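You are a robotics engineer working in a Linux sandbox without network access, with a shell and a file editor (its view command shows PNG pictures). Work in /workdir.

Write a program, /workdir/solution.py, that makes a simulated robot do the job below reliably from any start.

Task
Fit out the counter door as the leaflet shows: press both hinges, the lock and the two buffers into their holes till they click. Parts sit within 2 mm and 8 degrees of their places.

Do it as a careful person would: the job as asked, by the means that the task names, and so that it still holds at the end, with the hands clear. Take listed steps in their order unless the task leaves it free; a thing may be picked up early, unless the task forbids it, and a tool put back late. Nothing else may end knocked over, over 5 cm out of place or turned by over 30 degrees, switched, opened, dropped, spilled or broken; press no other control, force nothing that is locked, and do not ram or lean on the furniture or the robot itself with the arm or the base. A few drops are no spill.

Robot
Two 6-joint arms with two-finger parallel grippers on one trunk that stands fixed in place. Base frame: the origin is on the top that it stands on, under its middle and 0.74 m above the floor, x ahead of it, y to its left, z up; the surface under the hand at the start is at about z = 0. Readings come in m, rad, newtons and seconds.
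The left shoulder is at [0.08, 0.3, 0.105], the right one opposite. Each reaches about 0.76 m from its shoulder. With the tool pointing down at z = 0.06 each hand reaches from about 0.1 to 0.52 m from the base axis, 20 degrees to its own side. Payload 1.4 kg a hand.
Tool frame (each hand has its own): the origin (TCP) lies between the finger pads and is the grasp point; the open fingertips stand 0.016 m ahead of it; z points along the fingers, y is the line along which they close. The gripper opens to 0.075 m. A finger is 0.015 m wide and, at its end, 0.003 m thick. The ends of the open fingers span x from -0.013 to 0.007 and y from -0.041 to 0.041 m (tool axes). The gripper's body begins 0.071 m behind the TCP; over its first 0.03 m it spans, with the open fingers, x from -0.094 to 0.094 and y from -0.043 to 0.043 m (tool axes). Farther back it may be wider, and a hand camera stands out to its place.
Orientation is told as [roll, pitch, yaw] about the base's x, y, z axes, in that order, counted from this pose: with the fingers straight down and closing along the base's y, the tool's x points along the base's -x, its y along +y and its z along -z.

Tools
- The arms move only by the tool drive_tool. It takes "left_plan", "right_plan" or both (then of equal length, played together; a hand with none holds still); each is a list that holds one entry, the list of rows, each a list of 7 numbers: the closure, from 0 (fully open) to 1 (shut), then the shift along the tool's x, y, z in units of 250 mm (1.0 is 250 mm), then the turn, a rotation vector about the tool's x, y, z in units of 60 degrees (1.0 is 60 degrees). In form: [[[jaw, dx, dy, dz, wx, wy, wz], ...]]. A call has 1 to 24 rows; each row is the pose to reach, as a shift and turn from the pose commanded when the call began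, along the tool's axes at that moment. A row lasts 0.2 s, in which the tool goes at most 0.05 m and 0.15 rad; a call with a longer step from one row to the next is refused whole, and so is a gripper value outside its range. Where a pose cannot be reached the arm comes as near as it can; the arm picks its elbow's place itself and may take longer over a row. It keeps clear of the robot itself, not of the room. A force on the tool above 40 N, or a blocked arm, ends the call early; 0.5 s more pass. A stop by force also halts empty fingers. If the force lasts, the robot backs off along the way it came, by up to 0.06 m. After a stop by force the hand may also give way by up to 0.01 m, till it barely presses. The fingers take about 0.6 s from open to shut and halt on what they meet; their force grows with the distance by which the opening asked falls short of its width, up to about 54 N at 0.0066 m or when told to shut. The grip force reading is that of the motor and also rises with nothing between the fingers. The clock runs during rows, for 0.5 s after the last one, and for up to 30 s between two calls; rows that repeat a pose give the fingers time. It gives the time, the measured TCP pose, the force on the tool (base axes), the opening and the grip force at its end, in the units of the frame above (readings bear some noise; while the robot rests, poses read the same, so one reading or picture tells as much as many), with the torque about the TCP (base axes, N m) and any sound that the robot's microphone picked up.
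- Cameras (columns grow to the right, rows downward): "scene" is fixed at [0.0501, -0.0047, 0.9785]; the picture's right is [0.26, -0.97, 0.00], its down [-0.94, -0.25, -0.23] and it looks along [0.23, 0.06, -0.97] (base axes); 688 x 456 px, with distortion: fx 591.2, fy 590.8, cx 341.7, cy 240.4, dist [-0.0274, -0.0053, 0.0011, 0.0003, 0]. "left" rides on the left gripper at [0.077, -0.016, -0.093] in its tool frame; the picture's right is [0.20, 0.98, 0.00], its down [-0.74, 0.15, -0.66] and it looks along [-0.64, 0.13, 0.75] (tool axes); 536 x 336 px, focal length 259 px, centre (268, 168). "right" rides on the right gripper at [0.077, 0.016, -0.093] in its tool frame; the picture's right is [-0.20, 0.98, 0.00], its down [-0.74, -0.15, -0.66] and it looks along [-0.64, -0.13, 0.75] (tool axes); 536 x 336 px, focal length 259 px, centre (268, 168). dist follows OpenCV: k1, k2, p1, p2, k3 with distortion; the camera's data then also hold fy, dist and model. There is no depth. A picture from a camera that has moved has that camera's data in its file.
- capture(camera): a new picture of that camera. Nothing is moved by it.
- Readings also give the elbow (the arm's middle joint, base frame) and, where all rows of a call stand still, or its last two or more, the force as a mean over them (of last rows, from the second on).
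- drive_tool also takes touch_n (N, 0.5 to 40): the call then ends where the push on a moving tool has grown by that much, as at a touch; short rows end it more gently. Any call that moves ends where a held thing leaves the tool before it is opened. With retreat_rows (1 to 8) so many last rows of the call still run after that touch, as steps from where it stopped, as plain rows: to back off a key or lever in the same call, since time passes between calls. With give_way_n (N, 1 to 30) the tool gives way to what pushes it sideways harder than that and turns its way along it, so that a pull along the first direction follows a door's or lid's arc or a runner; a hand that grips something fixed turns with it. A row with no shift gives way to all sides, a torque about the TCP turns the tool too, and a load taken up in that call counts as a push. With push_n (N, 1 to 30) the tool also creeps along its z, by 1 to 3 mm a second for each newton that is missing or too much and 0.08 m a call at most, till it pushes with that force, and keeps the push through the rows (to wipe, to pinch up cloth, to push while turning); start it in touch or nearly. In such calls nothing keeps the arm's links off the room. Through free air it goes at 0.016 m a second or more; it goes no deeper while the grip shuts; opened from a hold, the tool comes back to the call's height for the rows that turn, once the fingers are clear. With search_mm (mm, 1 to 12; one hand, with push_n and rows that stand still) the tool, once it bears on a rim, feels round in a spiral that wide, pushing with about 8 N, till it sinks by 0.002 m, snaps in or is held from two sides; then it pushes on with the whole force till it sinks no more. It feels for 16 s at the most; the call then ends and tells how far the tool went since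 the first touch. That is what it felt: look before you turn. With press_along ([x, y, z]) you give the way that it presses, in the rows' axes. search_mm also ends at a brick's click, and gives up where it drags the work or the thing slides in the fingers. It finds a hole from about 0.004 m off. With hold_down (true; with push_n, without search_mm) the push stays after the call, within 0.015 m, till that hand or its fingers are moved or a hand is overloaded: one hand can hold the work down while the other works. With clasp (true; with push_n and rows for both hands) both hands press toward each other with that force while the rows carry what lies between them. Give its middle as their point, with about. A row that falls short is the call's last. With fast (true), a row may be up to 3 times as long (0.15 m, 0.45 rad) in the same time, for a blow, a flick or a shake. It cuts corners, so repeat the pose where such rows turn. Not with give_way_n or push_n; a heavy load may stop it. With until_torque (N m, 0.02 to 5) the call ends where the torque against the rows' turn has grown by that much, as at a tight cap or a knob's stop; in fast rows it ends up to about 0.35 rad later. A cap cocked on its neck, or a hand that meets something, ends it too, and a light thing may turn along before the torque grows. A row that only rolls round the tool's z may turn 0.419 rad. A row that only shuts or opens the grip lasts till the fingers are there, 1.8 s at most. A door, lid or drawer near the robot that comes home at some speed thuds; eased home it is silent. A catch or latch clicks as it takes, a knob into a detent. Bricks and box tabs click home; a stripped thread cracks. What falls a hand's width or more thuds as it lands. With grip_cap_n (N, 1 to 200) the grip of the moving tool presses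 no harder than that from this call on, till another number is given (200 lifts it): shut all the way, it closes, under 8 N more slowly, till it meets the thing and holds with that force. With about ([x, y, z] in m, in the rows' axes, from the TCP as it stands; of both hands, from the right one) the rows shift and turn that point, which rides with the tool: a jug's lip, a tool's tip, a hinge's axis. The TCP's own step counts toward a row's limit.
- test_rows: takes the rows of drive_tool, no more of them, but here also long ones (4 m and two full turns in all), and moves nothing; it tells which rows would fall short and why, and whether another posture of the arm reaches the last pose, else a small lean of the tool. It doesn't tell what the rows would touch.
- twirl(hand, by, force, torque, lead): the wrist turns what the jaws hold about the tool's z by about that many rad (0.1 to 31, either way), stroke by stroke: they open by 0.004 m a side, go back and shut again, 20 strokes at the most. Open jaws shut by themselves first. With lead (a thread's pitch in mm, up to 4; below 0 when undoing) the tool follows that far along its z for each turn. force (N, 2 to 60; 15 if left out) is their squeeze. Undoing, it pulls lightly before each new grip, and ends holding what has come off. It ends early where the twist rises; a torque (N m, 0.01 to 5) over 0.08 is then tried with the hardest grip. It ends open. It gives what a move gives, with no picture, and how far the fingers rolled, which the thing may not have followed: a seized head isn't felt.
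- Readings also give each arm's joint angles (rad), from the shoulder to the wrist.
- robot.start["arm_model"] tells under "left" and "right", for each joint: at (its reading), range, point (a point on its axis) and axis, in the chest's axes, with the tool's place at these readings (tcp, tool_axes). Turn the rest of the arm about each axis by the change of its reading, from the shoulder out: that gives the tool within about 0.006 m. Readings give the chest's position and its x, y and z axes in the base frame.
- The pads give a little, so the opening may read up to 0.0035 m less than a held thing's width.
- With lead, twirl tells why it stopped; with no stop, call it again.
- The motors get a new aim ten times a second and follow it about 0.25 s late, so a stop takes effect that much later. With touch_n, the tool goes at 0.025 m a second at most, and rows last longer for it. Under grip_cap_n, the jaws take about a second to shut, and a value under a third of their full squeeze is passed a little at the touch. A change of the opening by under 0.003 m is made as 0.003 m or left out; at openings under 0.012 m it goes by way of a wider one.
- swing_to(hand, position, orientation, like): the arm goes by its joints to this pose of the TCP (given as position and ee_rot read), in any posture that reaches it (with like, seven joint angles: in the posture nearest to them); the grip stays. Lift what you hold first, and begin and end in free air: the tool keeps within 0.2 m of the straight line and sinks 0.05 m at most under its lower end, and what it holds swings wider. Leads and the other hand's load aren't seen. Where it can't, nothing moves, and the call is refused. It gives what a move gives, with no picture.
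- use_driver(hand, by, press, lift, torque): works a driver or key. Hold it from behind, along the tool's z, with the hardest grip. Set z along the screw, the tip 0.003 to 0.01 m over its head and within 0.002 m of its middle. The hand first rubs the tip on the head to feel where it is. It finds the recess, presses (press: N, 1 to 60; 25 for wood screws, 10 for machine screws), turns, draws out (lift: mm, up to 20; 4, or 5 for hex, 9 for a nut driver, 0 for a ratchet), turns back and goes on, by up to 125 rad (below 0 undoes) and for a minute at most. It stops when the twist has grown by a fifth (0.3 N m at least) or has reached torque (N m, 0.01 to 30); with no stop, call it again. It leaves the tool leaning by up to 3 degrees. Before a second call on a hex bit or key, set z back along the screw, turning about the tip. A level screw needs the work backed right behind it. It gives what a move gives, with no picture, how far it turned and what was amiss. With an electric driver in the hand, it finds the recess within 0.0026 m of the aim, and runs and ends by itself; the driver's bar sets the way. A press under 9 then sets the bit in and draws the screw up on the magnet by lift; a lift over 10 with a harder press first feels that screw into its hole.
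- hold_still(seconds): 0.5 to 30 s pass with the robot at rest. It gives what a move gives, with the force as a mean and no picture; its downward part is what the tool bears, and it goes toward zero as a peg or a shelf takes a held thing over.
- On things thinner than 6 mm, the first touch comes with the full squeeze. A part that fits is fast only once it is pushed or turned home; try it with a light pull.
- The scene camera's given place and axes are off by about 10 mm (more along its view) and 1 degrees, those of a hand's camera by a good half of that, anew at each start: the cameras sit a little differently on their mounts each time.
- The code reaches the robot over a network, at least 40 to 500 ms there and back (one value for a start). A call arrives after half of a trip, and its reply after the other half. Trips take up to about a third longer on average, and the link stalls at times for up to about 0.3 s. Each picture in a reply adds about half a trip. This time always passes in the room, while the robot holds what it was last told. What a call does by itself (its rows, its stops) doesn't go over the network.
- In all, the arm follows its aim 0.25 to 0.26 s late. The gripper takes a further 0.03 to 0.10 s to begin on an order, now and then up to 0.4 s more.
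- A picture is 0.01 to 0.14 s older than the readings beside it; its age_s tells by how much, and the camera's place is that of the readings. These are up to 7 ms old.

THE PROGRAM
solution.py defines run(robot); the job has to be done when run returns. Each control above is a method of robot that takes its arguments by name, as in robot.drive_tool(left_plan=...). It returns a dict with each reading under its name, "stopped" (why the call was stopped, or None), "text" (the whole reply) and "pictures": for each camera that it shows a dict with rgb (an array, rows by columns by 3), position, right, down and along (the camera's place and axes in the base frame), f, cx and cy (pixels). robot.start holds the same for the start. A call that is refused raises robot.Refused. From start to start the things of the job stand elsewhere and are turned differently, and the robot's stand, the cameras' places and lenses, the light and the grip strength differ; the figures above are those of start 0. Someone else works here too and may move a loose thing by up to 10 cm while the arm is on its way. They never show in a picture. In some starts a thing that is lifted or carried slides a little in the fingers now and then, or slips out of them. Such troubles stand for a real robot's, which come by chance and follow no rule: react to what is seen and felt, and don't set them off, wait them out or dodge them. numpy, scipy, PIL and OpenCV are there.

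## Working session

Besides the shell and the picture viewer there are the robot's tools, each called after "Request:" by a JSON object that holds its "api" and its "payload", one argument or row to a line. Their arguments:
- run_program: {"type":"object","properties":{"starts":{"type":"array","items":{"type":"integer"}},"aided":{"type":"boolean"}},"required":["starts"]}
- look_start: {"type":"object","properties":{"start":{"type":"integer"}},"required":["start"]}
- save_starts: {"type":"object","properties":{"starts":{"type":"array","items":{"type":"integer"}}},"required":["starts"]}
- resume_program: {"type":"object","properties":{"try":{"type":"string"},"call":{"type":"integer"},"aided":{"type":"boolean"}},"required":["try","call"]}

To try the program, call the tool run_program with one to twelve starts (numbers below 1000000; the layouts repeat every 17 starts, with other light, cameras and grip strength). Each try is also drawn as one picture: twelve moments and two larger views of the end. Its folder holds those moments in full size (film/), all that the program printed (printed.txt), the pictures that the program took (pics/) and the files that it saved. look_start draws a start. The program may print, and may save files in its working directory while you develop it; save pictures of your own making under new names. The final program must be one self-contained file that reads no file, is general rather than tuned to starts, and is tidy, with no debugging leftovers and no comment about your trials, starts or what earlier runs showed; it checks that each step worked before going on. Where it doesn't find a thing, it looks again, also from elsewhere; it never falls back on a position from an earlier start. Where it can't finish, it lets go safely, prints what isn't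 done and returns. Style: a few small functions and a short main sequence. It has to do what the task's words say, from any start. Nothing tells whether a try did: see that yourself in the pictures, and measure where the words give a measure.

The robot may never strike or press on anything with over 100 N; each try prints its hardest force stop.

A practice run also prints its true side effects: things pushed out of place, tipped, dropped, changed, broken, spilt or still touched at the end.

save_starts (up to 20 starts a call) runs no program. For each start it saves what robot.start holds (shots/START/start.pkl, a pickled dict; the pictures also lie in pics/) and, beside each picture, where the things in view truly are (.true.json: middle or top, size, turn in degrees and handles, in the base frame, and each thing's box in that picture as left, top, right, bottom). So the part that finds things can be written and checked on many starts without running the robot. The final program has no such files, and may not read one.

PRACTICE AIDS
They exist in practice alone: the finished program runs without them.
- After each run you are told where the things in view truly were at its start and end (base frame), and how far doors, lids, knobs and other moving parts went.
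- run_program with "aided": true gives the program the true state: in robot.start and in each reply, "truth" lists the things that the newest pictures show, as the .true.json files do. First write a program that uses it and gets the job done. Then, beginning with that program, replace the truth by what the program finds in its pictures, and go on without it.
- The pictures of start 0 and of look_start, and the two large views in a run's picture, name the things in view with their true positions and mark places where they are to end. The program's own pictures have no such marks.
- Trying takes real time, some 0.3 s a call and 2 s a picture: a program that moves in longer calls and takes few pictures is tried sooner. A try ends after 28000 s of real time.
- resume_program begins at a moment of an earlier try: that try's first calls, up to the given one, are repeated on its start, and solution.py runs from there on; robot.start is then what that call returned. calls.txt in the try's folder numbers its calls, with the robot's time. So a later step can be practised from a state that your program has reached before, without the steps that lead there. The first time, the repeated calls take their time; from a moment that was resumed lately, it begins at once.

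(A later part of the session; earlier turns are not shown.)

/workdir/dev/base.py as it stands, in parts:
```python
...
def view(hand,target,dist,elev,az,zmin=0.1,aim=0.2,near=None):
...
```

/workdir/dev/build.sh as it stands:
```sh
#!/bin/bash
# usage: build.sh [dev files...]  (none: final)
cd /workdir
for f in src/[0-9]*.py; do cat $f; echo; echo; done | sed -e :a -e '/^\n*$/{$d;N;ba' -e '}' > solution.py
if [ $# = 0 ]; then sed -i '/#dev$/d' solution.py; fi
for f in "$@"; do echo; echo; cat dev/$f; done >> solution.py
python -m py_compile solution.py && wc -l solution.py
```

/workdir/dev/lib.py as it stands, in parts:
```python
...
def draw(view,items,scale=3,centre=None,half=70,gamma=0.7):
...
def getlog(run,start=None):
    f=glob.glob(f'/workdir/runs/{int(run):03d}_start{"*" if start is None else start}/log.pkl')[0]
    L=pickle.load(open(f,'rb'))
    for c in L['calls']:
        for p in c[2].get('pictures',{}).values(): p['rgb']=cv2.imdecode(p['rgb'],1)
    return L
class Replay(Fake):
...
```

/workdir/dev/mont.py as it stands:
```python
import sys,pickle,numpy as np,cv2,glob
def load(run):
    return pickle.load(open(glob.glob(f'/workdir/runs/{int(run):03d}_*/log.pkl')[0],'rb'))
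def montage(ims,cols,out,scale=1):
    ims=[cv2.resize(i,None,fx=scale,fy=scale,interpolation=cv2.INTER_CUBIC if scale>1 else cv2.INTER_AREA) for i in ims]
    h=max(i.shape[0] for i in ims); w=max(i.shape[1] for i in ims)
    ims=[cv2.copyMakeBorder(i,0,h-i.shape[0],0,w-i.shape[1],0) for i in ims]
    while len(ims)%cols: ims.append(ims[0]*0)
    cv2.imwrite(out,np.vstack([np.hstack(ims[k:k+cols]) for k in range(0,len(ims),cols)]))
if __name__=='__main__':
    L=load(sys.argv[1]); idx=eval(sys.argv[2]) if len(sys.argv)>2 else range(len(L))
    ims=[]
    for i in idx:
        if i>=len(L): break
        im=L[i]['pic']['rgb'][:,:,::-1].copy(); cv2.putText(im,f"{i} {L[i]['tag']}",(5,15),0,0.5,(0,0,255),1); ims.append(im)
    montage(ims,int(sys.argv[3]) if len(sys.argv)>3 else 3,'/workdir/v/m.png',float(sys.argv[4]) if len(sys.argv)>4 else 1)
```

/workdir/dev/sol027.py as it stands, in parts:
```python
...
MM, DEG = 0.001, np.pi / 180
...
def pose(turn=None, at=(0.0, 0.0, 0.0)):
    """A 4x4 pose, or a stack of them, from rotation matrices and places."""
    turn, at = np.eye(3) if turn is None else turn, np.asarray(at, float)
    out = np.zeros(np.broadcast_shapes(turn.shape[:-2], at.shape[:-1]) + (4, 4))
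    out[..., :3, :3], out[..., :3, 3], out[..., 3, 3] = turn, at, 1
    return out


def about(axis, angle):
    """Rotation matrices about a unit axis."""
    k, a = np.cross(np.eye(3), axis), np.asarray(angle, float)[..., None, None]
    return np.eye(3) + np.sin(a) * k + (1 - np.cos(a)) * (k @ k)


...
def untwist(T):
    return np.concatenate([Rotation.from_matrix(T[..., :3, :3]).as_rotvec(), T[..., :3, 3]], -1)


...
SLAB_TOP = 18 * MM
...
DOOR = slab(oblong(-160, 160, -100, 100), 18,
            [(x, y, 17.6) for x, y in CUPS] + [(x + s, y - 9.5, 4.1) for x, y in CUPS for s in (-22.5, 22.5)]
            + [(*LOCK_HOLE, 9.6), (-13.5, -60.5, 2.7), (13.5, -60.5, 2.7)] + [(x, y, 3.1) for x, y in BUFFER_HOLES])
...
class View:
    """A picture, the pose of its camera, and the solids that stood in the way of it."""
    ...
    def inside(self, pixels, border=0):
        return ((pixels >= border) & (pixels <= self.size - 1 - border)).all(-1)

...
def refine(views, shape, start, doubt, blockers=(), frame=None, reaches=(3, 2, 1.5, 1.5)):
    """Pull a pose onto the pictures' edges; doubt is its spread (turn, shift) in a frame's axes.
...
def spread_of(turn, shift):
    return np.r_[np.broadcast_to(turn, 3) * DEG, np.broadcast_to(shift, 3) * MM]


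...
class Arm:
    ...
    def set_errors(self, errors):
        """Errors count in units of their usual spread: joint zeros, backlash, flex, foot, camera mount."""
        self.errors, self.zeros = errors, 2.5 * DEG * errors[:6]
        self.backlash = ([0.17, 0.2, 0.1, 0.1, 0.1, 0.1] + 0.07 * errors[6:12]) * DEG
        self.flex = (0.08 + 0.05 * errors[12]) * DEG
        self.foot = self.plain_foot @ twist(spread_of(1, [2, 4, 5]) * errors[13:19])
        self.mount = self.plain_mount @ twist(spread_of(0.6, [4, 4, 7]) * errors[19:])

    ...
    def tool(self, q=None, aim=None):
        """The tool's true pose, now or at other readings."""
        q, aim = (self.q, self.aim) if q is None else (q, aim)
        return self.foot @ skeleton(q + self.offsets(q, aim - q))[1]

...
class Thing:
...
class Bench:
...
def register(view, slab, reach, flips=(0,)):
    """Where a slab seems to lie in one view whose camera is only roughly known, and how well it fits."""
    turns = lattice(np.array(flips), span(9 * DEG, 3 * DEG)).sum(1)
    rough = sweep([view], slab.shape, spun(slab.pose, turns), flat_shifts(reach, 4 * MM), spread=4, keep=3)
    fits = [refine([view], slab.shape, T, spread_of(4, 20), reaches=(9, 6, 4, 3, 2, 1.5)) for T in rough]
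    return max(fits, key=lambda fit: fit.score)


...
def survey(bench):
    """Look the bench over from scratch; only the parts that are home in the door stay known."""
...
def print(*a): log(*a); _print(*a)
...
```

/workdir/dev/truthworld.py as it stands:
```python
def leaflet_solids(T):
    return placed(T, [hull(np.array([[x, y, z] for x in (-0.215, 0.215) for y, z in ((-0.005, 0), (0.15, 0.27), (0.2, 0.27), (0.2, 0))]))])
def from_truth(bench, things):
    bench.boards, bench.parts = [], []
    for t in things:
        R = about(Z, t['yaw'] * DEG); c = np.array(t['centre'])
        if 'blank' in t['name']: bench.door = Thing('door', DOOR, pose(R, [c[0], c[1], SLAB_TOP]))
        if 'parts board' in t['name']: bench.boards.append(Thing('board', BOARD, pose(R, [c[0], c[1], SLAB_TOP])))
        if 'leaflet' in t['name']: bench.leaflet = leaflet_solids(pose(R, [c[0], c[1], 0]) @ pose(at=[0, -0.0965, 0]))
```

Request:
{"api": "run_program", "payload": {
  "starts": [2,4,6,10,14,9,3,1]
}}

```text
start 2: the program ran to its end; ended at 3149 s after 1184 calls; force stops 0; side effects: none; picture: runs/027_start2/film.png
truly, at the start (base frame, m): counter door blank middle [0.28, 0.018, 0.009], turned -92.0 degrees; concealed hinge middle [0.388, 0.267, 0.046], turned -1.0 degrees; concealed hinge middle [0.328, -0.237, 0.046], turned 176.0 degrees; brass cupboard lock middle [0.321, -0.306, 0.016], turned 166.0 degrees; door buffer middle [0.393, -0.19, 0.008], turned 110.0 degrees; hinge parts board middle [0.348, 0.268, 0.009], turned -91.0 degrees; lock parts board middle [0.288, -0.234, 0.009], turned -94.0 degrees; counter door leaflet middle [0.569, -0.045, 0.133], turned -91.0 degrees
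truly, at the end (base frame, m): counter door blank middle [0.28, 0.017, 0.009], turned -92.0 degrees; concealed hinge middle [0.362, 0.11, 0.046], turned -92.0 degrees; concealed hinge middle [0.356, -0.08, 0.046], turned -92.0 degrees; brass cupboard lock middle [0.204, 0.019, 0.016], turned -92.0 degrees; door buffer middle [0.194, -0.119, 0.019], turned 128.0 degrees; door buffer middle [0.202, 0.157, 0.019], turned 123.0 degrees
Taking a new grip: let go on purpose
Trying again: stopped in row 7 (right hand): the held thing left the tool; the commanded pose is now the measured one
Trying again: stopped in row 23 (right hand): the held thing left the tool; the commanded pose is now the measured one
Trying again: let go on purpose
Trying again: let go on purpose
Trying again: let go on purpose
Looking afresh: a buffer was not found
cpu 553 s, pictures 278

start 4: the program ran to its end; ended at 2233 s after 820 calls; force stops 0; side effects: none; picture: runs/027_start4/film.png
truly, at the start (base frame, m): counter door blank middle [0.279, -0.088, 0.009], turned 12.0 degrees; concealed hinge middle [0.379, 0.228, 0.046], turned 6.0 degrees; concealed hinge middle [0.384, -0.357, 0.046], turned 161.0 degrees; brass cupboard lock middle [0.308, -0.308, 0.016], turned -19.0 degrees; door buffer middle [0.257, 0.321, 0.008], turned 164.0 degrees; door buffer middle [0.212, -0.274, 0.008], turned 72.0 degrees; lock parts board middle [0.346, -0.344, 0.009], turned -109.0 degrees; hinge parts board middle [0.339, 0.224, 0.009], turned -84.0 degrees; counter door leaflet middle [0.568, -0.027, 0.133], turned -90.0 degrees
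truly, at the end (base frame, m): counter door blank middle [0.275, -0.09, 0.009], turned 11.0 degrees; concealed hinge middle [0.167, -0.03, 0.046], turned 10.0 degrees; concealed hinge middle [0.354, 0.005, 0.046], turned 11.0 degrees; brass cupboard lock middle [0.289, -0.165, 0.016], turned 11.0 degrees; door buffer middle [0.154, -0.196, 0.019], turned 55.0 degrees; door buffer middle [0.425, -0.145, 0.019], turned 163.0 degrees; lock parts board middle [0.346, -0.344, 0.009], turned -109.0 degrees
Trying again: let go on purpose
Trying again: let go on purpose
Trying again: let go on purpose
Looking afresh: the door is not where it was
Trying again: let go on purpose
cpu 450 s, pictures 173

start 6: the program ran to its end; ended at 2316 s after 890 calls; force stops 0; side effects: none; picture: runs/027_start6/film.png
truly, at the start (base frame, m): counter door blank middle [0.288, -0.05, 0.009], turned -94.0 degrees; concealed hinge middle [0.37, 0.206, 0.046], turned -3.0 degrees; concealed hinge middle [0.385, -0.307, 0.046], turned -178.0 degrees; brass cupboard lock middle [0.296, -0.287, 0.016], turned 2.0 degrees; door buffer middle [0.301, 0.301, 0.008], turned -75.0 degrees; door buffer middle [0.423, -0.383, 0.008], turned -70.0 degrees; lock parts board middle [0.345, -0.308, 0.009], turned -88.0 degrees; hinge parts board middle [0.33, 0.208, 0.009], turned -93.0 degrees; counter door leaflet middle [0.571, 0.032, 0.133], turned -91.0 degrees
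truly, at the end (base frame, m): counter door blank middle [0.287, -0.049, 0.009], turned -94.0 degrees; concealed hinge middle [0.373, 0.04, 0.046], turned -94.0 degrees; concealed hinge middle [0.359, -0.15, 0.046], turned -94.0 degrees; brass cupboard lock middle [0.212, -0.044, 0.016], turned -94.0 degrees; door buffer middle [0.216, 0.094, 0.019], turned -83.0 degrees; door buffer middle [0.196, -0.181, 0.019], turned -40.0 degrees
Trying again: let go on purpose
Trying again: let go on purpose
Trying again: let go on purpose
Trying again: let go on purpose
Trying again: stopped in row 4 (right hand): the force on the tool changed by as much as was asked; the commanded pose now lies on the row's line, as far along as the tool got
cpu 423 s, pictures 183

start 10: the program ran to its end; ended at 1820 s after 676 calls; force stops 0; side effects: none; picture: runs/027_start10/film.png
truly, at the start (base frame, m): counter door blank middle [0.255, -0.037, 0.009], turned -94.0 degrees; concealed hinge middle [0.367, 0.218, 0.046], turned 0.0 degrees; concealed hinge middle [0.357, -0.315, 0.046], turned 177.0 degrees; brass cupboard lock middle [0.27, -0.288, 0.016], turned -3.0 degrees; door buffer middle [0.329, 0.329, 0.008], turned 42.0 degrees; door buffer middle [0.418, -0.352, 0.008], turned 169.0 degrees; lock parts board middle [0.317, -0.313, 0.009], turned -93.0 degrees; hinge parts board middle [0.327, 0.217, 0.009], turned -90.0 degrees; counter door leaflet middle [0.573, -0.038, 0.133], turned -93.0 degrees
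truly, at the end (base frame, m): counter door blank middle [0.255, -0.037, 0.009], turned -94.0 degrees; concealed hinge middle [0.341, 0.052, 0.046], turned -95.0 degrees; concealed hinge middle [0.326, -0.137, 0.046], turned -94.0 degrees; brass cupboard lock middle [0.179, -0.031, 0.016], turned -95.0 degrees; door buffer middle [0.184, 0.108, 0.019], turned 56.0 degrees; door buffer middle [0.163, -0.168, 0.019], turned -75.0 degrees; lock parts board middle [0.317, -0.313, 0.009], turned -93.0 degrees
Trying again: let go on purpose
Trying again: let go on purpose
Trying again: let go on purpose
Trying again: let go on purpose
cpu 344 s, pictures 134

start 14: the program ran to its end; ended at 1837 s after 714 calls; force stops 0; side effects: none; picture: runs/027_start14/film.png
truly, at the start (base frame, m): counter door blank middle [0.3, 0.028, 0.009], turned -3.0 degrees; concealed hinge middle [0.36, 0.231, 0.046], turned 0.0 degrees; concealed hinge middle [0.36, -0.305, 0.046], turned 180.0 degrees; brass cupboard lock middle [0.221, -0.255, 0.015], turned 28.0 degrees; door buffer middle [0.209, -0.366, 0.008], turned 144.0 degrees; lock parts board middle [0.32, -0.305, 0.009], turned -90.0 degrees; hinge parts board middle [0.32, 0.23, 0.009], turned -90.0 degrees; counter door leaflet middle [0.577, -0.045, 0.133], turned -90.0 degrees
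truly, at the end (base frame, m): counter door blank middle [0.299, 0.029, 0.009], turned -3.0 degrees; concealed hinge middle [0.209, 0.113, 0.046], turned -4.0 degrees; concealed hinge middle [0.398, 0.102, 0.046], turned -3.0 degrees; brass cupboard lock middle [0.295, -0.047, 0.016], turned -3.0 degrees; door buffer middle [0.156, -0.045, 0.019], turned -106.0 degrees; door buffer middle [0.432, -0.061, 0.019], turned 176.0 degrees; lock parts board middle [0.32, -0.305, 0.009], turned -90.0 degrees
Trying again: let go on purpose
Trying again: let go on purpose
Trying again: let go on purpose
Trying again: let go on purpose
cpu 283 s, pictures 148

start 9: the program ran to its end; ended at 2133 s after 767 calls; force stops 0; side effects: none; picture: runs/027_start9/film.png
truly, at the start (base frame, m): counter door blank middle [0.317, -0.044, 0.009], turned 85.0 degrees; concealed hinge middle [0.381, 0.216, 0.046], turned 4.0 degrees; concealed hinge middle [0.379, -0.303, 0.046], turned -173.0 degrees; brass cupboard lock middle [0.288, -0.291, 0.016], turned 7.0 degrees; door buffer middle [0.424, -0.387, 0.011], turned 57.0 degrees; lock parts board middle [0.339, -0.308, 0.009], turned -83.0 degrees; hinge parts board middle [0.341, 0.212, 0.009], turned -86.0 degrees; counter door leaflet middle [0.578, -0.012, 0.133], turned -89.0 degrees
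truly, at the end (base frame, m): counter door blank middle [0.316, -0.044, 0.009], turned 84.0 degrees; concealed hinge middle [0.247, 0.058, 0.046], turned 84.0 degrees; concealed hinge middle [0.228, -0.131, 0.046], turned 84.0 degrees; brass cupboard lock middle [0.391, -0.052, 0.016], turned 84.0 degrees; door buffer middle [0.411, 0.085, 0.019], turned 50.0 degrees; door buffer middle [0.383, -0.189, 0.019], turned -66.0 degrees; lock parts board middle [0.338, -0.308, 0.009], turned -83.0 degrees
Trying again: let go on purpose
Trying again: stopped in row 4 (right hand): the force on the tool changed by as much as was asked; the commanded pose now lies on the row's line, as far along as the tool got
Trying again: let go on purpose
Trying again: let go on purpose
Trying again: let go on purpose
cpu 540 s, pictures 162

start 3: the program ran to its end; ended at 3204 s after 1320 calls; force stops 0; side effects: none; picture: runs/027_start3/film.png
truly, at the start (base frame, m): counter door blank middle [0.254, 0.014, 0.009], turned -24.0 degrees; concealed hinge middle [0.377, 0.253, 0.046], turned 2.0 degrees; concealed hinge middle [0.36, -0.255, 0.046], turned -180.0 degrees; brass cupboard lock middle [0.272, -0.232, 0.016], turned 0.0 degrees; door buffer middle [0.265, 0.319, 0.01], turned 12.0 degrees; door buffer middle [0.326, -0.333, 0.008], turned -106.0 degrees; hinge parts board middle [0.337, 0.251, 0.009], turned -88.0 degrees; lock parts board middle [0.32, -0.255, 0.009], turned -90.0 degrees; counter door leaflet middle [0.575, -0.049, 0.133], turned -90.0 degrees
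truly, at the end (base frame, m): counter door blank middle [0.254, 0.014, 0.009], turned -24.0 degrees; concealed hinge middle [0.2, 0.125, 0.046], turned -25.0 degrees; concealed hinge middle [0.373, 0.046, 0.046], turned -24.0 degrees; brass cupboard lock middle [0.222, -0.055, 0.016], turned -25.0 degrees; door buffer middle [0.346, -0.118, 0.019], turned -4.0 degrees; door buffer middle [0.094, -0.004, 0.019], turned -108.0 degrees; lock parts board middle [0.32, -0.255, 0.009], turned -90.0 degrees
Looking afresh: the door was not found
Looking afresh: the door was not found
Trying again: let go on purpose
Trying again: let go on purpose
Trying again: let go on purpose
Trying again: let go on purpose
cpu 596 s, pictures 304

start 1: the program ran to its end; ended at 2038 s after 766 calls; force stops 0; side effects: none; picture: runs/027_start1/film.png
truly, at the start (base frame, m): counter door blank middle [0.286, 0.165, 0.009], turned 155.0 degrees; concealed hinge middle [0.555, 0.239, 0.046], turned -44.0 degrees; concealed hinge middle [0.18, -0.117, 0.046], turned 135.0 degrees; brass cupboard lock middle [0.108, 0.011, 0.015], turned 76.0 degrees; door buffer middle [0.55, 0.351, 0.008], turned -66.0 degrees; door buffer middle [0.179, -0.204, 0.008], turned 101.0 degrees; hinge parts board middle [0.527, 0.266, 0.009], turned -134.0 degrees; counter door leaflet middle [0.573, -0.032, 0.133], turned -137.0 degrees; lock parts board middle [0.152, -0.088, 0.009], turned -135.0 degrees
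truly, at the end (base frame, m): counter door blank middle [0.286, 0.166, 0.009], turned 155.0 degrees; concealed hinge middle [0.166, 0.135, 0.046], turned 155.0 degrees; concealed hinge middle [0.338, 0.054, 0.046], turned 155.0 degrees; brass cupboard lock middle [0.318, 0.235, 0.016], turned 155.0 degrees; door buffer middle [0.445, 0.181, 0.019], turned 86.0 degrees; door buffer middle [0.196, 0.299, 0.019], turned 102.0 degrees
Trying again: let go on purpose
Trying again: let go on purpose
Trying again: let go on purpose
Trying again: let go on purpose
cpu 402 s, pictures 159
```

```bash
cd /workdir; dev/build.sh; python dev/unused.py; echo; head -30 runs/027_start3/log.txt | cut -c1-200; echo ----; grep -n -B45 -A25 'afresh' runs/027_start2/log.txt | cut -c1-190; echo ----; grep -n -B22 -A4 'afresh' runs/027_start4/log.txt | cut -c1-190
```

```text
1831 solution.py
never loaded ['_']
long route 37
undefined set()
long lines []

202 t387 Looking afresh: the door was not found
415 t819 Looking afresh: the door was not found
652 t1328   peak hinge [0.384 0.228 0.028] 0.3
652 t1328   peak hinge [ 0.34  -0.26   0.028] 0.3
663 t1381    stage 0.78 [388.  236.8  45.6] tilt 0
663 t1381   inspect hinge [0.388 0.237 0.046] tilt 0 0.78 [  0.7   0.6   0.7 177.3 171.7 179.5]
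663 t1381   peak hinge [ 0.34  -0.26   0.028] 0.3
676 t1425    stage 0.66 [ 346.6 -268.1   45.8] tilt 0
676 t1425   inspect hinge [ 0.347 -0.268  0.046] tilt 0 0.66 [  0.6   0.6   0.5 203.8 174.5 190. ]
676 t1425   peak lock [ 0.26  -0.24   0.028] 0.65
686 t1462    stage 0.51 [ 260.1 -242.1   16.6] tilt 1
686 t1462    stage 0.51 [ 260.1 -242.1   16.6] tilt 1
686 t1462   inspect lock [ 0.26  -0.242  0.017] tilt 0 0.51 [  0.4   0.4   0.5 149.6 138.3 132.9]
686 t1462   peak buffer [ 0.308 -0.344  0.01 ] 0.6
686 t1462   peak buffer [0.28  0.312 0.01 ] 0.56
686 t1462   peak buffer [ 0.22  -0.06   0.028] 0.45
686 t1462   peak buffer [0.056 0.    0.01 ] 0.35
696 t1511    stage 0.73 [ 310.1 -346.     8.1] tilt 90
696 t1511   inspect buffer [ 0.31  -0.346  0.008] tilt 90 0.73 [ 0.7  0.6  0.6 54.7 58.9 52.8]
696 t1511   peak buffer [0.28  0.312 0.01 ] 0.56
696 t1511   peak buffer [ 0.22  -0.06   0.028] 0.45
696 t1511   peak buffer [0.056 0.    0.01 ] 0.35
696 t1511   peak buffer [ 0.304 -0.336  0.01 ] 0.32
707 t1544    stage 0.76 [281.2 309.7  10.2] tilt 179
707 t1544   inspect buffer [0.281 0.31  0.01 ] tilt 179 0.76 [ 0.6  0.6  0.8 26.3 59.6 63.9]
707 t1544 plan hinge
707 t1544 pick hinge left cost 2.2 tilts -15 -15 0.032
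711 t1554   see part 0.75 [ 0.568 -0.526  0.814]
712 t1558   there [-0.286 -0.085 -0.302  0.451  0.622 -0.876] [-0.7, 0.3, 1.9]
716 t1563   in hand 0 [0.631 0.652 0.666] [ 0.023 -0.031 -0.007  0.435 -0.213  0.379] 0.0174
----
162-601 t1694    stage 0.68 [ 392.1 -180.9    7.8] tilt 91
163-601 t1694   inspect buffer [ 0.392 -0.181  0.008] tilt 91 0.68 [ 0.5  0.5  0.6 18.6 27.4 25.6]
164-614 t1728    stage 0.14 [271.8 206.9  28. ] tilt 180
165-614 t1728    stage 0.20 [260.8 201.8  22.2] tilt 145
166-614 t1728   inspect buffer [0.261 0.202 0.022] tilt 145 0.2 [ 0.2  0.2  0.2 33.9 64.1 41.9]
167-627 t1761   peak buffer [ 0.436 -0.044  0.01 ] 0.51
168-627 t1761   peak buffer [ 0.392 -0.164  0.01 ] 0.31
169-640 t1789    stage 0.00 [ 0.  -0.   1.3] tilt 0
170-640 t1789   inspect buffer [ 0.    -0.     0.001] tilt 0 0 [0. 0. 0. 0. 0. 0.]
171-650 t1810    stage 0.45 [ 387.  -177.6    7.7] tilt 90
172-650 t1810    stage 0.48 [ 388.3 -176.    11.1] tilt 151
173-650 t1810   inspect buffer [ 0.388 -0.176  0.011] tilt 151 0.48 [ 0.3  0.4  0.5 37.8 41.1 30.8]
174-702 t1929   peak buffer [ 0.436 -0.048  0.01 ] 0.53
175-702 t1929   peak buffer [ 0.24  -0.2    0.028] 0.53
176-702 t1929   peak buffer [ 0.248 -0.14   0.01 ] 0.28
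177-702 t1929   peak buffer [ 0.224 -0.14   0.01 ] 0.26
178-712 t1954    stage 0.00 [ 0.  -0.   1.3] tilt 0
179-712 t1954   inspect buffer [ 0.    -0.     0.001] tilt 0 0 [0. 0. 0. 0. 0. 0.]
180-721 t1970    stage 0.25 [ 239.6 -197.5   18.9] tilt 1
181-721 t1970    stage 0.25 [ 239.6 -197.5   18.9] tilt 1
182-721 t1970   inspect buffer [ 0.239 -0.198  0.018] tilt 0 0.25 [ 0.1  0.5  0.5 46.8 48.4 51.9]
183-730 t1995    stage 0.16 [ 236.7 -145.8    7.9] tilt 90
184-730 t1995    stage 0.22 [ 260.6 -142.5   21. ] tilt 94
185-730 t1995   inspect buffer [ 0.261 -0.142  0.021] tilt 94 0.22 [ 0.1  0.3  0.1 52.2 64.5 56.4]
186-739 t2018    stage 0.11 [ 236.3 -138.6    7.8] tilt 90
187-739 t2018    stage 0.11 [ 236.3 -138.6    7.8] tilt 90
188-739 t2018   inspect buffer [ 0.236 -0.139  0.008] tilt 90 0.11 [ 0.1  0.1  0.1 40.1 38.6 37.5]
189-795 t2144   peak buffer [ 0.436 -0.044  0.01 ] 0.56
190-795 t2144   peak buffer [ 0.24  -0.196  0.028] 0.44
191-795 t2144   peak buffer [0.38  0.136 0.01 ] 0.29
192-806 t2173    stage 0.00 [ 0.  -0.   1.3] tilt 0
193-806 t2173   inspect buffer [ 0.    -0.     0.001] tilt 0 0 [0. 0. 0. 0. 0. 0.]
194-816 t2194    stage 0.31 [ 241.5 -197.4   18.8] tilt 0
195-816 t2194    stage 0.31 [ 241.5 -197.4   18.8] tilt 0
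196-816 t2194   inspect buffer [ 0.242 -0.198  0.019] tilt 0 0.31 [ 0.4  0.1  0.5 48.5 47.6 47.3]
197-828 t2231    stage 0.26 [365.7 123.   25.8] tilt 90
198-828 t2231    stage 0.26 [365.7 123.   25.8] tilt 90
199-828 t2231   inspect buffer [0.366 0.123 0.026] tilt 90 0.26 [ 0.3  0.2  0.4 18.6 34.5 30.4]
200-880 t2339   peak buffer [ 0.436 -0.044  0.01 ] 0.55
201-880 t2339   peak buffer [ 0.236 -0.196  0.028] 0.39
202-890 t2363    stage 0.00 [ 0.  -0.   1.3] tilt 0
203-890 t2363   inspect buffer [ 0.    -0.     0.001] tilt 0 0 [0. 0. 0. 0. 0. 0.]
204-899 t2380    stage 0.27 [ 238.7 -200.9   27.7] tilt 179
205-899 t2380    stage 0.27 [ 238.7 -200.9   27.7] tilt 179
206-899 t2380   inspect buffer [ 0.239 -0.201  0.028] tilt 179 0.27 [ 0.2  0.4  0.3 64.6 57.5 65.2]
207:899 t2380 Looking afresh: a buffer was not found
208-1004 t2623   peak buffer [ 0.436 -0.044  0.01 ] 0.68
209-1004 t2623   peak buffer [ 0.392 -0.18   0.01 ] 0.55
210-1004 t2623   peak buffer [ 0.24  -0.196  0.028] 0.51
211-1014 t2662    stage 0.86 [438.5 -48.    7.9] tilt 90
212-1014 t2662   inspect buffer [ 0.439 -0.048  0.008] tilt 90 0.86 [ 0.8  0.8  0.8 55.5 54.4 58. ]
213-1014 t2662   peak buffer [ 0.392 -0.18   0.01 ] 0.55
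214-1014 t2662   peak buffer [ 0.24  -0.196  0.028] 0.51
215-1023 t2686    stage 0.72 [ 390.1 -180.8    8.3] tilt 90
216-1023 t2686   inspect buffer [ 0.39  -0.181  0.008] tilt 90 0.72 [ 0.5  0.7  0.6 53.  37.9 60.6]
217-1023 t2686 plan buffer
218-1023 t2686 pick buffer right cost 21.1 tilts -28 76 0.036
219-1028 t2711   see part 0.70 [0.296 0.03  0.016]
220-1031 t2725   there [-0.056 -0.032  0.025  0.316  0.086  0.497] [-0.1, -0.3, 0.2]
221-1035 t2731   in hand 0 [0.609 0.058 0.64 ] [ 0.004 -0.002 -0.006 -0.434 -0.125 -0.363] 0.0197
222-1035 t2731   lay [0.277 0.094 0.027] tilt 90
223-1038 t2738   in hand 0 [0.632 0.069 0.667] [ 0.004 -0.001 -0.005 -0.458 -0.099 -0.383] 0.0197
224-1053 t2772    stage 0.73 [277.3 101.2  25.4] tilt 89
225-1053 t2772   inspect buffer [0.277 0.101 0.025] tilt 89 0.73 [ 0.7  0.7  0.6 55.1 52.  64.9]
226-1053 t2772 plan buffer
227-1053 t2772 pick buffer left cost 10.6 tilts -54 35 0.030
228-1057 t2786   see part 0.76 [-0.2  1.9  0.6]
229-1058 t2790   there [ 0.142  0.117 -0.254 -0.723 -0.615  0.197] [-0.9, 0.6, 1.2]
230-1062 t2795   in hand 0 [0.579 0.145 0.679] [-0.004  0.001  0.001  0.514  0.163  0.434] 0.0139
231-1065 t2803   in hand 0 [0.565 0.454 0.661] [-0.002  0.001  0.001  0.613  0.093  0.518] 0.0139
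232-1065 t2803   door 0.73 27 0.73 0.72 [1.  1.6 0. ]
----
113-448 t1236    stage 0.52 [ 307.  -142.8   33.1] tilt 53
114-448 t1236   inspect lock [ 0.307 -0.143  0.033] tilt 53 0.52 [  0.4   0.4   0.5 147.3 130.3 118.7]
115-448 t1236 plan lock
116-448 t1236 pick lock right cost 17.3 tilts 8 -45 0.058
117-452 t1273   see part 0.53 [-0.266  0.028  0.003]
118-454 t1283   there [ 0.161 -0.175 -0.084 -0.29   0.574 -0.423] [-0.2, -0.4, 0.1]
119-458 t1288   in hand 0 [0.547 0.321 0.595] [-0.004 -0.025  0.006 -0.202 -0.065 -0.163] 0.0438
120-461 t1294   in hand 0 [0.582 0.267 0.632] [ 0.002 -0.028  0.01  -0.218 -0.061 -0.177] 0.0438
121-461 t1294   door 0.58 75 0.58 0.62 [-1.5 -0.3 -0.3]
122-461 t1294   fit [-0.4  1.   0.9 -1.5 -1.2 30.6]
123-465 t1316   gauge [-0.702 -0.054  0.474] 5 [-0.9, -2.0, 1.1]
124-467 t1318   in hand 0 [0.573 0.337 0.6  ] [-0.006 -0.008  0.01   0.268  0.004  0.233] 0.0438
125-467 t1318   door 0.57 52 0.57 0.60 [-1.3  0.  -0.4]
126-467 t1318   fit [ -0.4   0.   -0.1 -12.3  -3.   16.2]
127-471 t1340   hop [ 0.5 -0.3 -5.2] [-0.9, -1.2, -0.2]
128-472 t1346    sunk [ -3.3  -1.8 -13.7]
129-479 t1358   see part 0.56 [-4.1 -1.3 -0.9]
130-479 t1358   door 0.82 68 0.82 0.82 [-4.7 -1.6 -0.2]
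131-481 t1367   touch [-0.678 -0.074 -0.041 -0.608  0.797 -0.287]
132-483 t1377     !  snap
133-484 t1378   press right 0.0 tilt -10 [-1.4 -0.1  0.1  0.   0.9  0.6] F[-0.7, -2.3, 13.0] heard: snap
134-494 t1396   home? 0.33 [ 0.3  0.  -0.5 -0.4 -1.1 -1.1]
135:494 t1396 Looking afresh: the door is not where it was
136-601 t1626   peak buffer [ 0.216 -0.268  0.01 ] 0.7
137-601 t1626   peak buffer [0.252 0.324 0.01 ] 0.66
138-601 t1626   peak buffer [ 0.308 -0.3    0.028] 0.4
139-601 t1626   peak buffer [0.056 0.    0.01 ] 0.26
```

```bash
cd /workdir/dev; cat > t66.py <<'E'
import lib
from lib import *
L=getlog(27,3); r=Replay(L); b=Bench(r); ims=[]
_fo=lib.find_oblongs
def fo(inside,around,size,*a):
    out=_fo(inside,around,size,*a); print(r.n,size,[(round(float(s),2),T[:2,3],round(np.arctan2(T[1,0],T[0,0])/DEG)) for s,T in out],flush=True)
    ims.append(cv2.cvtColor((255*inside[::-1,::-1]).clip(0,255).astype('u1'),cv2.COLOR_GRAY2BGR)); return out
lib.find_oblongs=fo
_reg=lib.register
def reg(view,slab,*a):
    f=_reg(view,slab,*a); print('   ',view.arm.hand,'%.2f %d'%f[1:],f.pose[:2,3],round(np.arctan2(f.pose[1,0],f.pose[0,0])/DEG),flush=True); return f
lib.register=reg
try: survey(b)
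except Lost as e: print(e)
montage(ims[:3]+[cv2.resize(v.rgb[:,:,::-1],(301,205)) for v in b.views[:21]],6,'../v/m.png')
pickle.dump([dict(v.__dict__,arm=v.arm.hand) for v in b.views],open('/tmp/v66.pkl','wb'))
E
time python t66.py
```

```text
32 (0.32, 0.2) [(0.55, array([0.26, 0.03]), 156)]
    right 0.65 237 [0.24 0.03] -25
    right 0.66 192 [0.25 0.04] -25
    right 0.75 193 [0.24 0.04] -25
    right 0.68 248 [0.25 0.02] -25
    right 0.74 302 [0.25 0.02] -25
    right 0.78 202 [0.24 0.04] -25
    left 0.86 241 [0.24 0.01] -24
    left 0.35 171 [0.24 0.05] -22
    left 0.48 274 [0.27 0.04] -26
    left 0.86 213 [0.26 0.04] -24
    left 0.34 228 [0.28 0.03] -25
    left 0.39 260 [0.25 0.01] -25
98 (0.32, 0.2) [(0.58, array([0.25, 0.04]), 152)]
    right 0.37 242 [0.25 0.06] -23
    right 0.71 239 [0.25 0.03] -25
    right 0.71 220 [0.24 0.04] -25
    right 0.71 262 [0.24 0.03] -25
    right 0.73 154 [0.24 0.03] -25
    right 0.74 294 [0.25 0.02] -25
    left 0.87 234 [0.24 0.01] -25
    left 0.37 219 [0.24 0.02] -26
    left 0.37 255 [0.26 0.03] -26
    left 0.35 193 [0.24 0.07] -22
    left 0.41 198 [0.26 0.04] -21
    left 0.80 195 [0.28 0.03] -24
162 (0.32, 0.2) [(0.59, array([0.25, 0.03]), 156)]
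    right 0.69 177 [0.24 0.03] -25
    right 0.73 232 [0.25 0.04] -25
    right 0.70 280 [0.23 0.03] -25
    right 0.37 220 [0.25 0.03] -23
    right 0.75 302 [0.25 0.02] -25
    right 0.71 132 [0.24 0.03] -26
    left 0.46 233 [0.24 0.01] -25
    left 0.84 194 [0.24 0.02] -24
    left 0.41 179 [0.22 0.04] -25
    left 0.68 217 [0.25 0.04] -24
    left 0.36 235 [0.26 0.03] -23
    left 0.49 209 [0.28 0.03] -24
the door was not found
real	0m28.259s
user	0m35.420s
sys	0m2.417s
```

View /workdir/v/m.png

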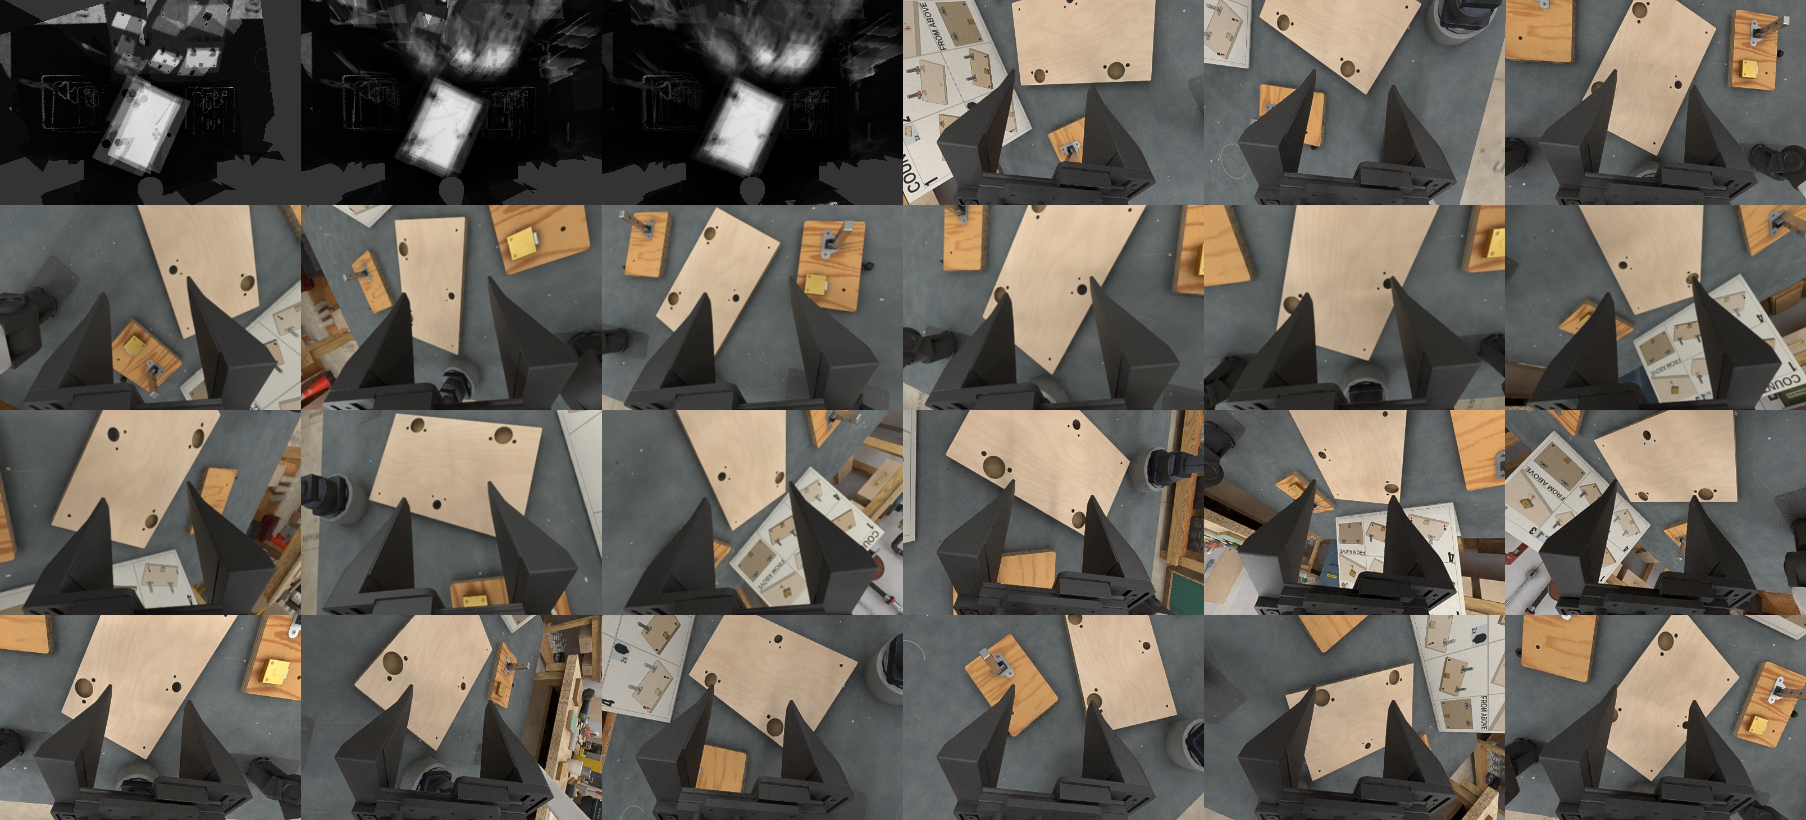

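```bash
cd /workdir/dev; cat > t67.py <<'E'
from lib import *
B=pickle.load(open('/workdir/runs/027_start3/bench707.pkl','rb'))
for a in B['arms']: print(a['hand'],a['errors'])
L=getlog(27,3); b=Bench(Replay(L)); good=Bench(Replay(L))
for a,d in zip(good.arms,B['arms']): a.set_errors(d['errors'])
door=Thing('door',DOOR,pose(about(Z,156*DEG),[.26,.03,SLAB_TOP])); ims=[]
for d in pickle.load(open('/tmp/v66.pkl','rb'))[12:18]:
    v=View.__new__(View); v.__dict__=d; a=good.arms[d['arm']=='right']
    T=v.camera@inv(a.tool(v.q,v.aim)@a.mount)@B['door']
    f=register(v,door,.05,(0,np.pi)); g=refine([v],DOOR,T,spread_of(2,8),reaches=(6,4,2,1.5))
    print(d['arm'],'seems at',untwist(inv(B['door'])@g.pose)/spread_of(1,1),'%.2f'%g.score,'got %.2f'%f.score,untwist(inv(g.pose)@f.pose)/spread_of(1,1))
    ims.append(draw(v,[(DOOR,f.pose,[])],1))
montage(ims,3,'../v/m.png')
E
time python t67.py; for f in /workdir/runs/02[3467]_start*/; do python - $f <<'E'
import sys,glob,pickle,numpy as np
np.set_printoptions(precision=1,suppress=True,linewidth=200)
f=sorted(glob.glob(sys.argv[1]+'bench*.pkl'),key=lambda s:int(s.split('bench')[-1][:-4]))[0]; B=pickle.load(open(f,'rb'))
print(f[14:],*[a['errors'][:6]*2.5 for a in B['arms']],len(B['views']))
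E
done
```

```text
left [-0.97  0.07 -0.27 -1.22 -0.11 -0.07  0.14 -2.09 -0.01 -0.66  0.81  0.52 -0.65  0.09 -1.09 -0.39 -0.14 -0.07 -0.57 -0.44  0.1   0.04  0.03  1.39 -1.82]
right [-0.85  0.28 -0.12  1.49  0.31 -0.1   0.46 -1.26 -0.    0.92 -0.14 -0.27 -1.11 -0.22 -1.44 -0.34  0.14  0.07 -1.11  0.05 -0.46 -1.01  1.43  1.12  0.19]
left seems at [ -2.38   4.65   2.94 -16.45   0.66  -9.58] 0.86 got 0.86 [-0.01 -0.08  0.   -0.08  0.01  0.11]
left seems at [  0.53   4.92   2.43 -13.97  15.94 -25.85] 0.88 got 0.35 [  1.88  -2.59   2.36 -19.48  17.32  22.7 ]
left seems at [  2.45   3.39   2.6   -2.53  39.56 -21.61] 0.88 got 0.47 [-2.02 -2.41 -2.18 -2.84 -2.89  6.79]
left seems at [  2.7    3.34   2.56  -8.51  35.03 -20.57] 0.86 got 0.86 [-0.15 -0.09  0.02 -0.07  0.12  0.1 ]
left seems at [  3.47   1.77   3.    11.19  33.35 -23.12] 0.88 got 0.35 [-7.45 -2.23 -0.84 -1.31  0.05 15.26]
left seems at [ -1.65   4.25   2.35  -6.52   3.38 -27.68] 0.88 got 0.39 [ 2.63 -6.76 -0.32 -1.07 -1.72 19.59]
023_start56/bench161.pkl [ 0.3 -0.3 -0.  -2.5  1.  -1.2] [ 0.1  0.2 -0.2 -2.5  0.5 -0.5] 41
023_start58/bench162.pkl [ 1.  -0.5  0.2 -0.6 -0.  -2.2] [ 1.3 -0.6 -0.1 -3.7  1.2  2.1] 41
023_start60/bench161.pkl [-1.7 -0.8  0.2 -0.2 -0.1  1.3] [-1.7  0.   0.9  4.1 -0.4 -1.8] 41
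023_start62/bench173.pkl [ 0.2 -0.2  0.3  0.6 -0.7 -0.6] [ 1.  -0.8  0.2 -0.9  1.8 -1.2] 44
023_start64/bench164.pkl [-0.6 -0.2 -0.6  1.6 -1.1 -2.4] [-0.3 -0.4 -0.1  2.   0.4 -1.5] 41
023_start66/bench160.pkl [ 1.5 -0.7 -0.4  3.1 -1.3  5.5] [ 1.6 -0.4  0.2 -2.6 -0.9  2.7] 41
023_start71/bench294.pkl [-2.4  0.1  0.2 -3.9 -0.2  0. ] [-2.1  0.4 -0.4  3.7  0.8 -0.7] 77
023_start80/bench164.pkl [-0.1 -0.6 -0.6  1.2 -1.   1.8] [ 0.   0.2 -0.9  1.2 -1.1  2.1] 41
024_start51/bench159.pkl [-0.7 -0.6 -0.8 -0.5 -1.3  1.5] [-0.2  0.2 -0.4  0.8  1.3 -1.7] 41
024_start52/bench151.pkl [ 0.1 -0.5 -0.1 -0.1 -0.5  0.3] [-0.2 -0.   0.4 -1.  -2.1 -2.1] 41
024_start53/bench236.pkl [-0.2 -1.2  0.7  0.7 -3.2  2.7] [ 1.   0.2 -0.5  0.2  0.5  3.5] 60
024_start57/bench156.pkl [ 1.4 -0.   0.2  1.8  1.3 -0.6] [ 1.2 -0.3  0.1 -1.9 -0.8  2.5] 41
024_start59/bench221.pkl [-0.4 -0.2 -0.  -0.5 -1.4 -3. ] [ 0.6  0.   0.1 -0.5  2.   3.4] 57
024_start61/bench160.pkl [-0.6  0.3 -0.3 -1.5 -1.4 -4. ] [ 0.3  0.1  0.2 -1.5  1.5 -1.8] 41
024_start65/bench234.pkl [-0.7 -0.7  0.2  2.1 -0.5 -0.7] [-0.1  0.  -0.1  3.7 -0.  -2.3] 60
024_start67/bench161.pkl [-0.4 -0.   0.1  3.2 -1.7  1. ] [ 0.1  0.2  0.6  2.  -1.9  1.2] 41
024_start72/bench206.pkl [-1.  -0.8  0.  -0.1 -4.   1.9] [-0.  -0.8  0.1 -0.6 -1.   0.2] 54
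024_start79/bench187.pkl [ 0.4 -0.8  0.2  0.7 -0.6 -0.8] [ 1.  -0.9  0.4 -1.1  1.8 -1.7] 48
024_start83/bench161.pkl [ 1.6 -0.9 -0.2  3.3 -1.3  5.5] [ 1.5 -0.1 -0.3 -2.2 -0.8  1.9] 41
024_start97/bench160.pkl [-0.1  0.1 -0.8  1.2 -0.9  2.4] [-0.1  0.  -0.8  1.1 -1.1  3.2] 41
026_start68/bench160.pkl [-1.  -0.3 -0.1 -1.  -1.4  0.4] [-0.1  0.  -0.3  0.8  1.3 -1.1] 41
026_start73/bench240.pkl [ 0.5 -1.   0.1 -2.5  1.1 -2.2] [ 0.2 -0.3 -0.9 -1.8  0.6 -0.4] 60
026_start75/bench219.pkl [ 1.  -0.6 -0.1 -0.5 -0.1 -1.7] [ 1.4 -0.1  0.1 -3.6  1.1  2.3] 57
026_start77/bench211.pkl [-1.7 -0.4  0.5 -0.5 -0.1  1.7] [-1.7  0.2 -0.1  4.9 -0.5 -2.1] 54
026_start81/bench159.pkl [-0.8 -0.3 -0.8  1.3 -1.2 -2.2] [-0.1  0.   0.2  1.5  0.4 -1.1] 41
027_start1/bench156.pkl [-0.1 -0.2  0.  -0.2 -0.5  0.6] [-0.3 -0.2  0.2 -0.9 -2.2 -2. ] 41
027_start10/bench166.pkl [-0.6 -0.  -0.5 -1.3 -1.4 -4.1] [ 0.3  0.4 -0.1 -1.5  1.5 -1.7] 41
027_start14/bench226.pkl [-0.8  0.1  0.3  1.8 -0.4 -1.2] [-0.2  0.1 -0.2  3.8 -0.1 -1.8] 60
027_start2/bench163.pkl [-0.2 -1.3  0.8  0.5 -3.3  3.4] [ 0.8  0.5 -0.6  0.2  0.4  3.7] 41
027_start3/bench707.pkl [-2.4  0.2 -0.7 -3.  -0.3 -0.2] [-2.1  0.7 -0.3  3.7  0.8 -0.3] 77
027_start4/bench160.pkl [-0.8 -1.1 -0.2 -0.2 -3.8  1.7] [-0.1 -0.3 -0.2 -0.4 -1.   0.6] 41
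027_start6/bench231.pkl [ 1.4  0.2 -0.3  2.4  1.3 -0.2] [ 1.2 -0.4 -0.2 -1.5 -0.8  2.9] 60
027_start9/bench158.pkl [-1.7 -0.8  0.8 -0.8 -0.1  1.7] [-1.6  0.2  0.1  4.7 -0.5 -2. ] 41
real	0m4.855s
user	0m4.636s
sys	0m0.401s
```

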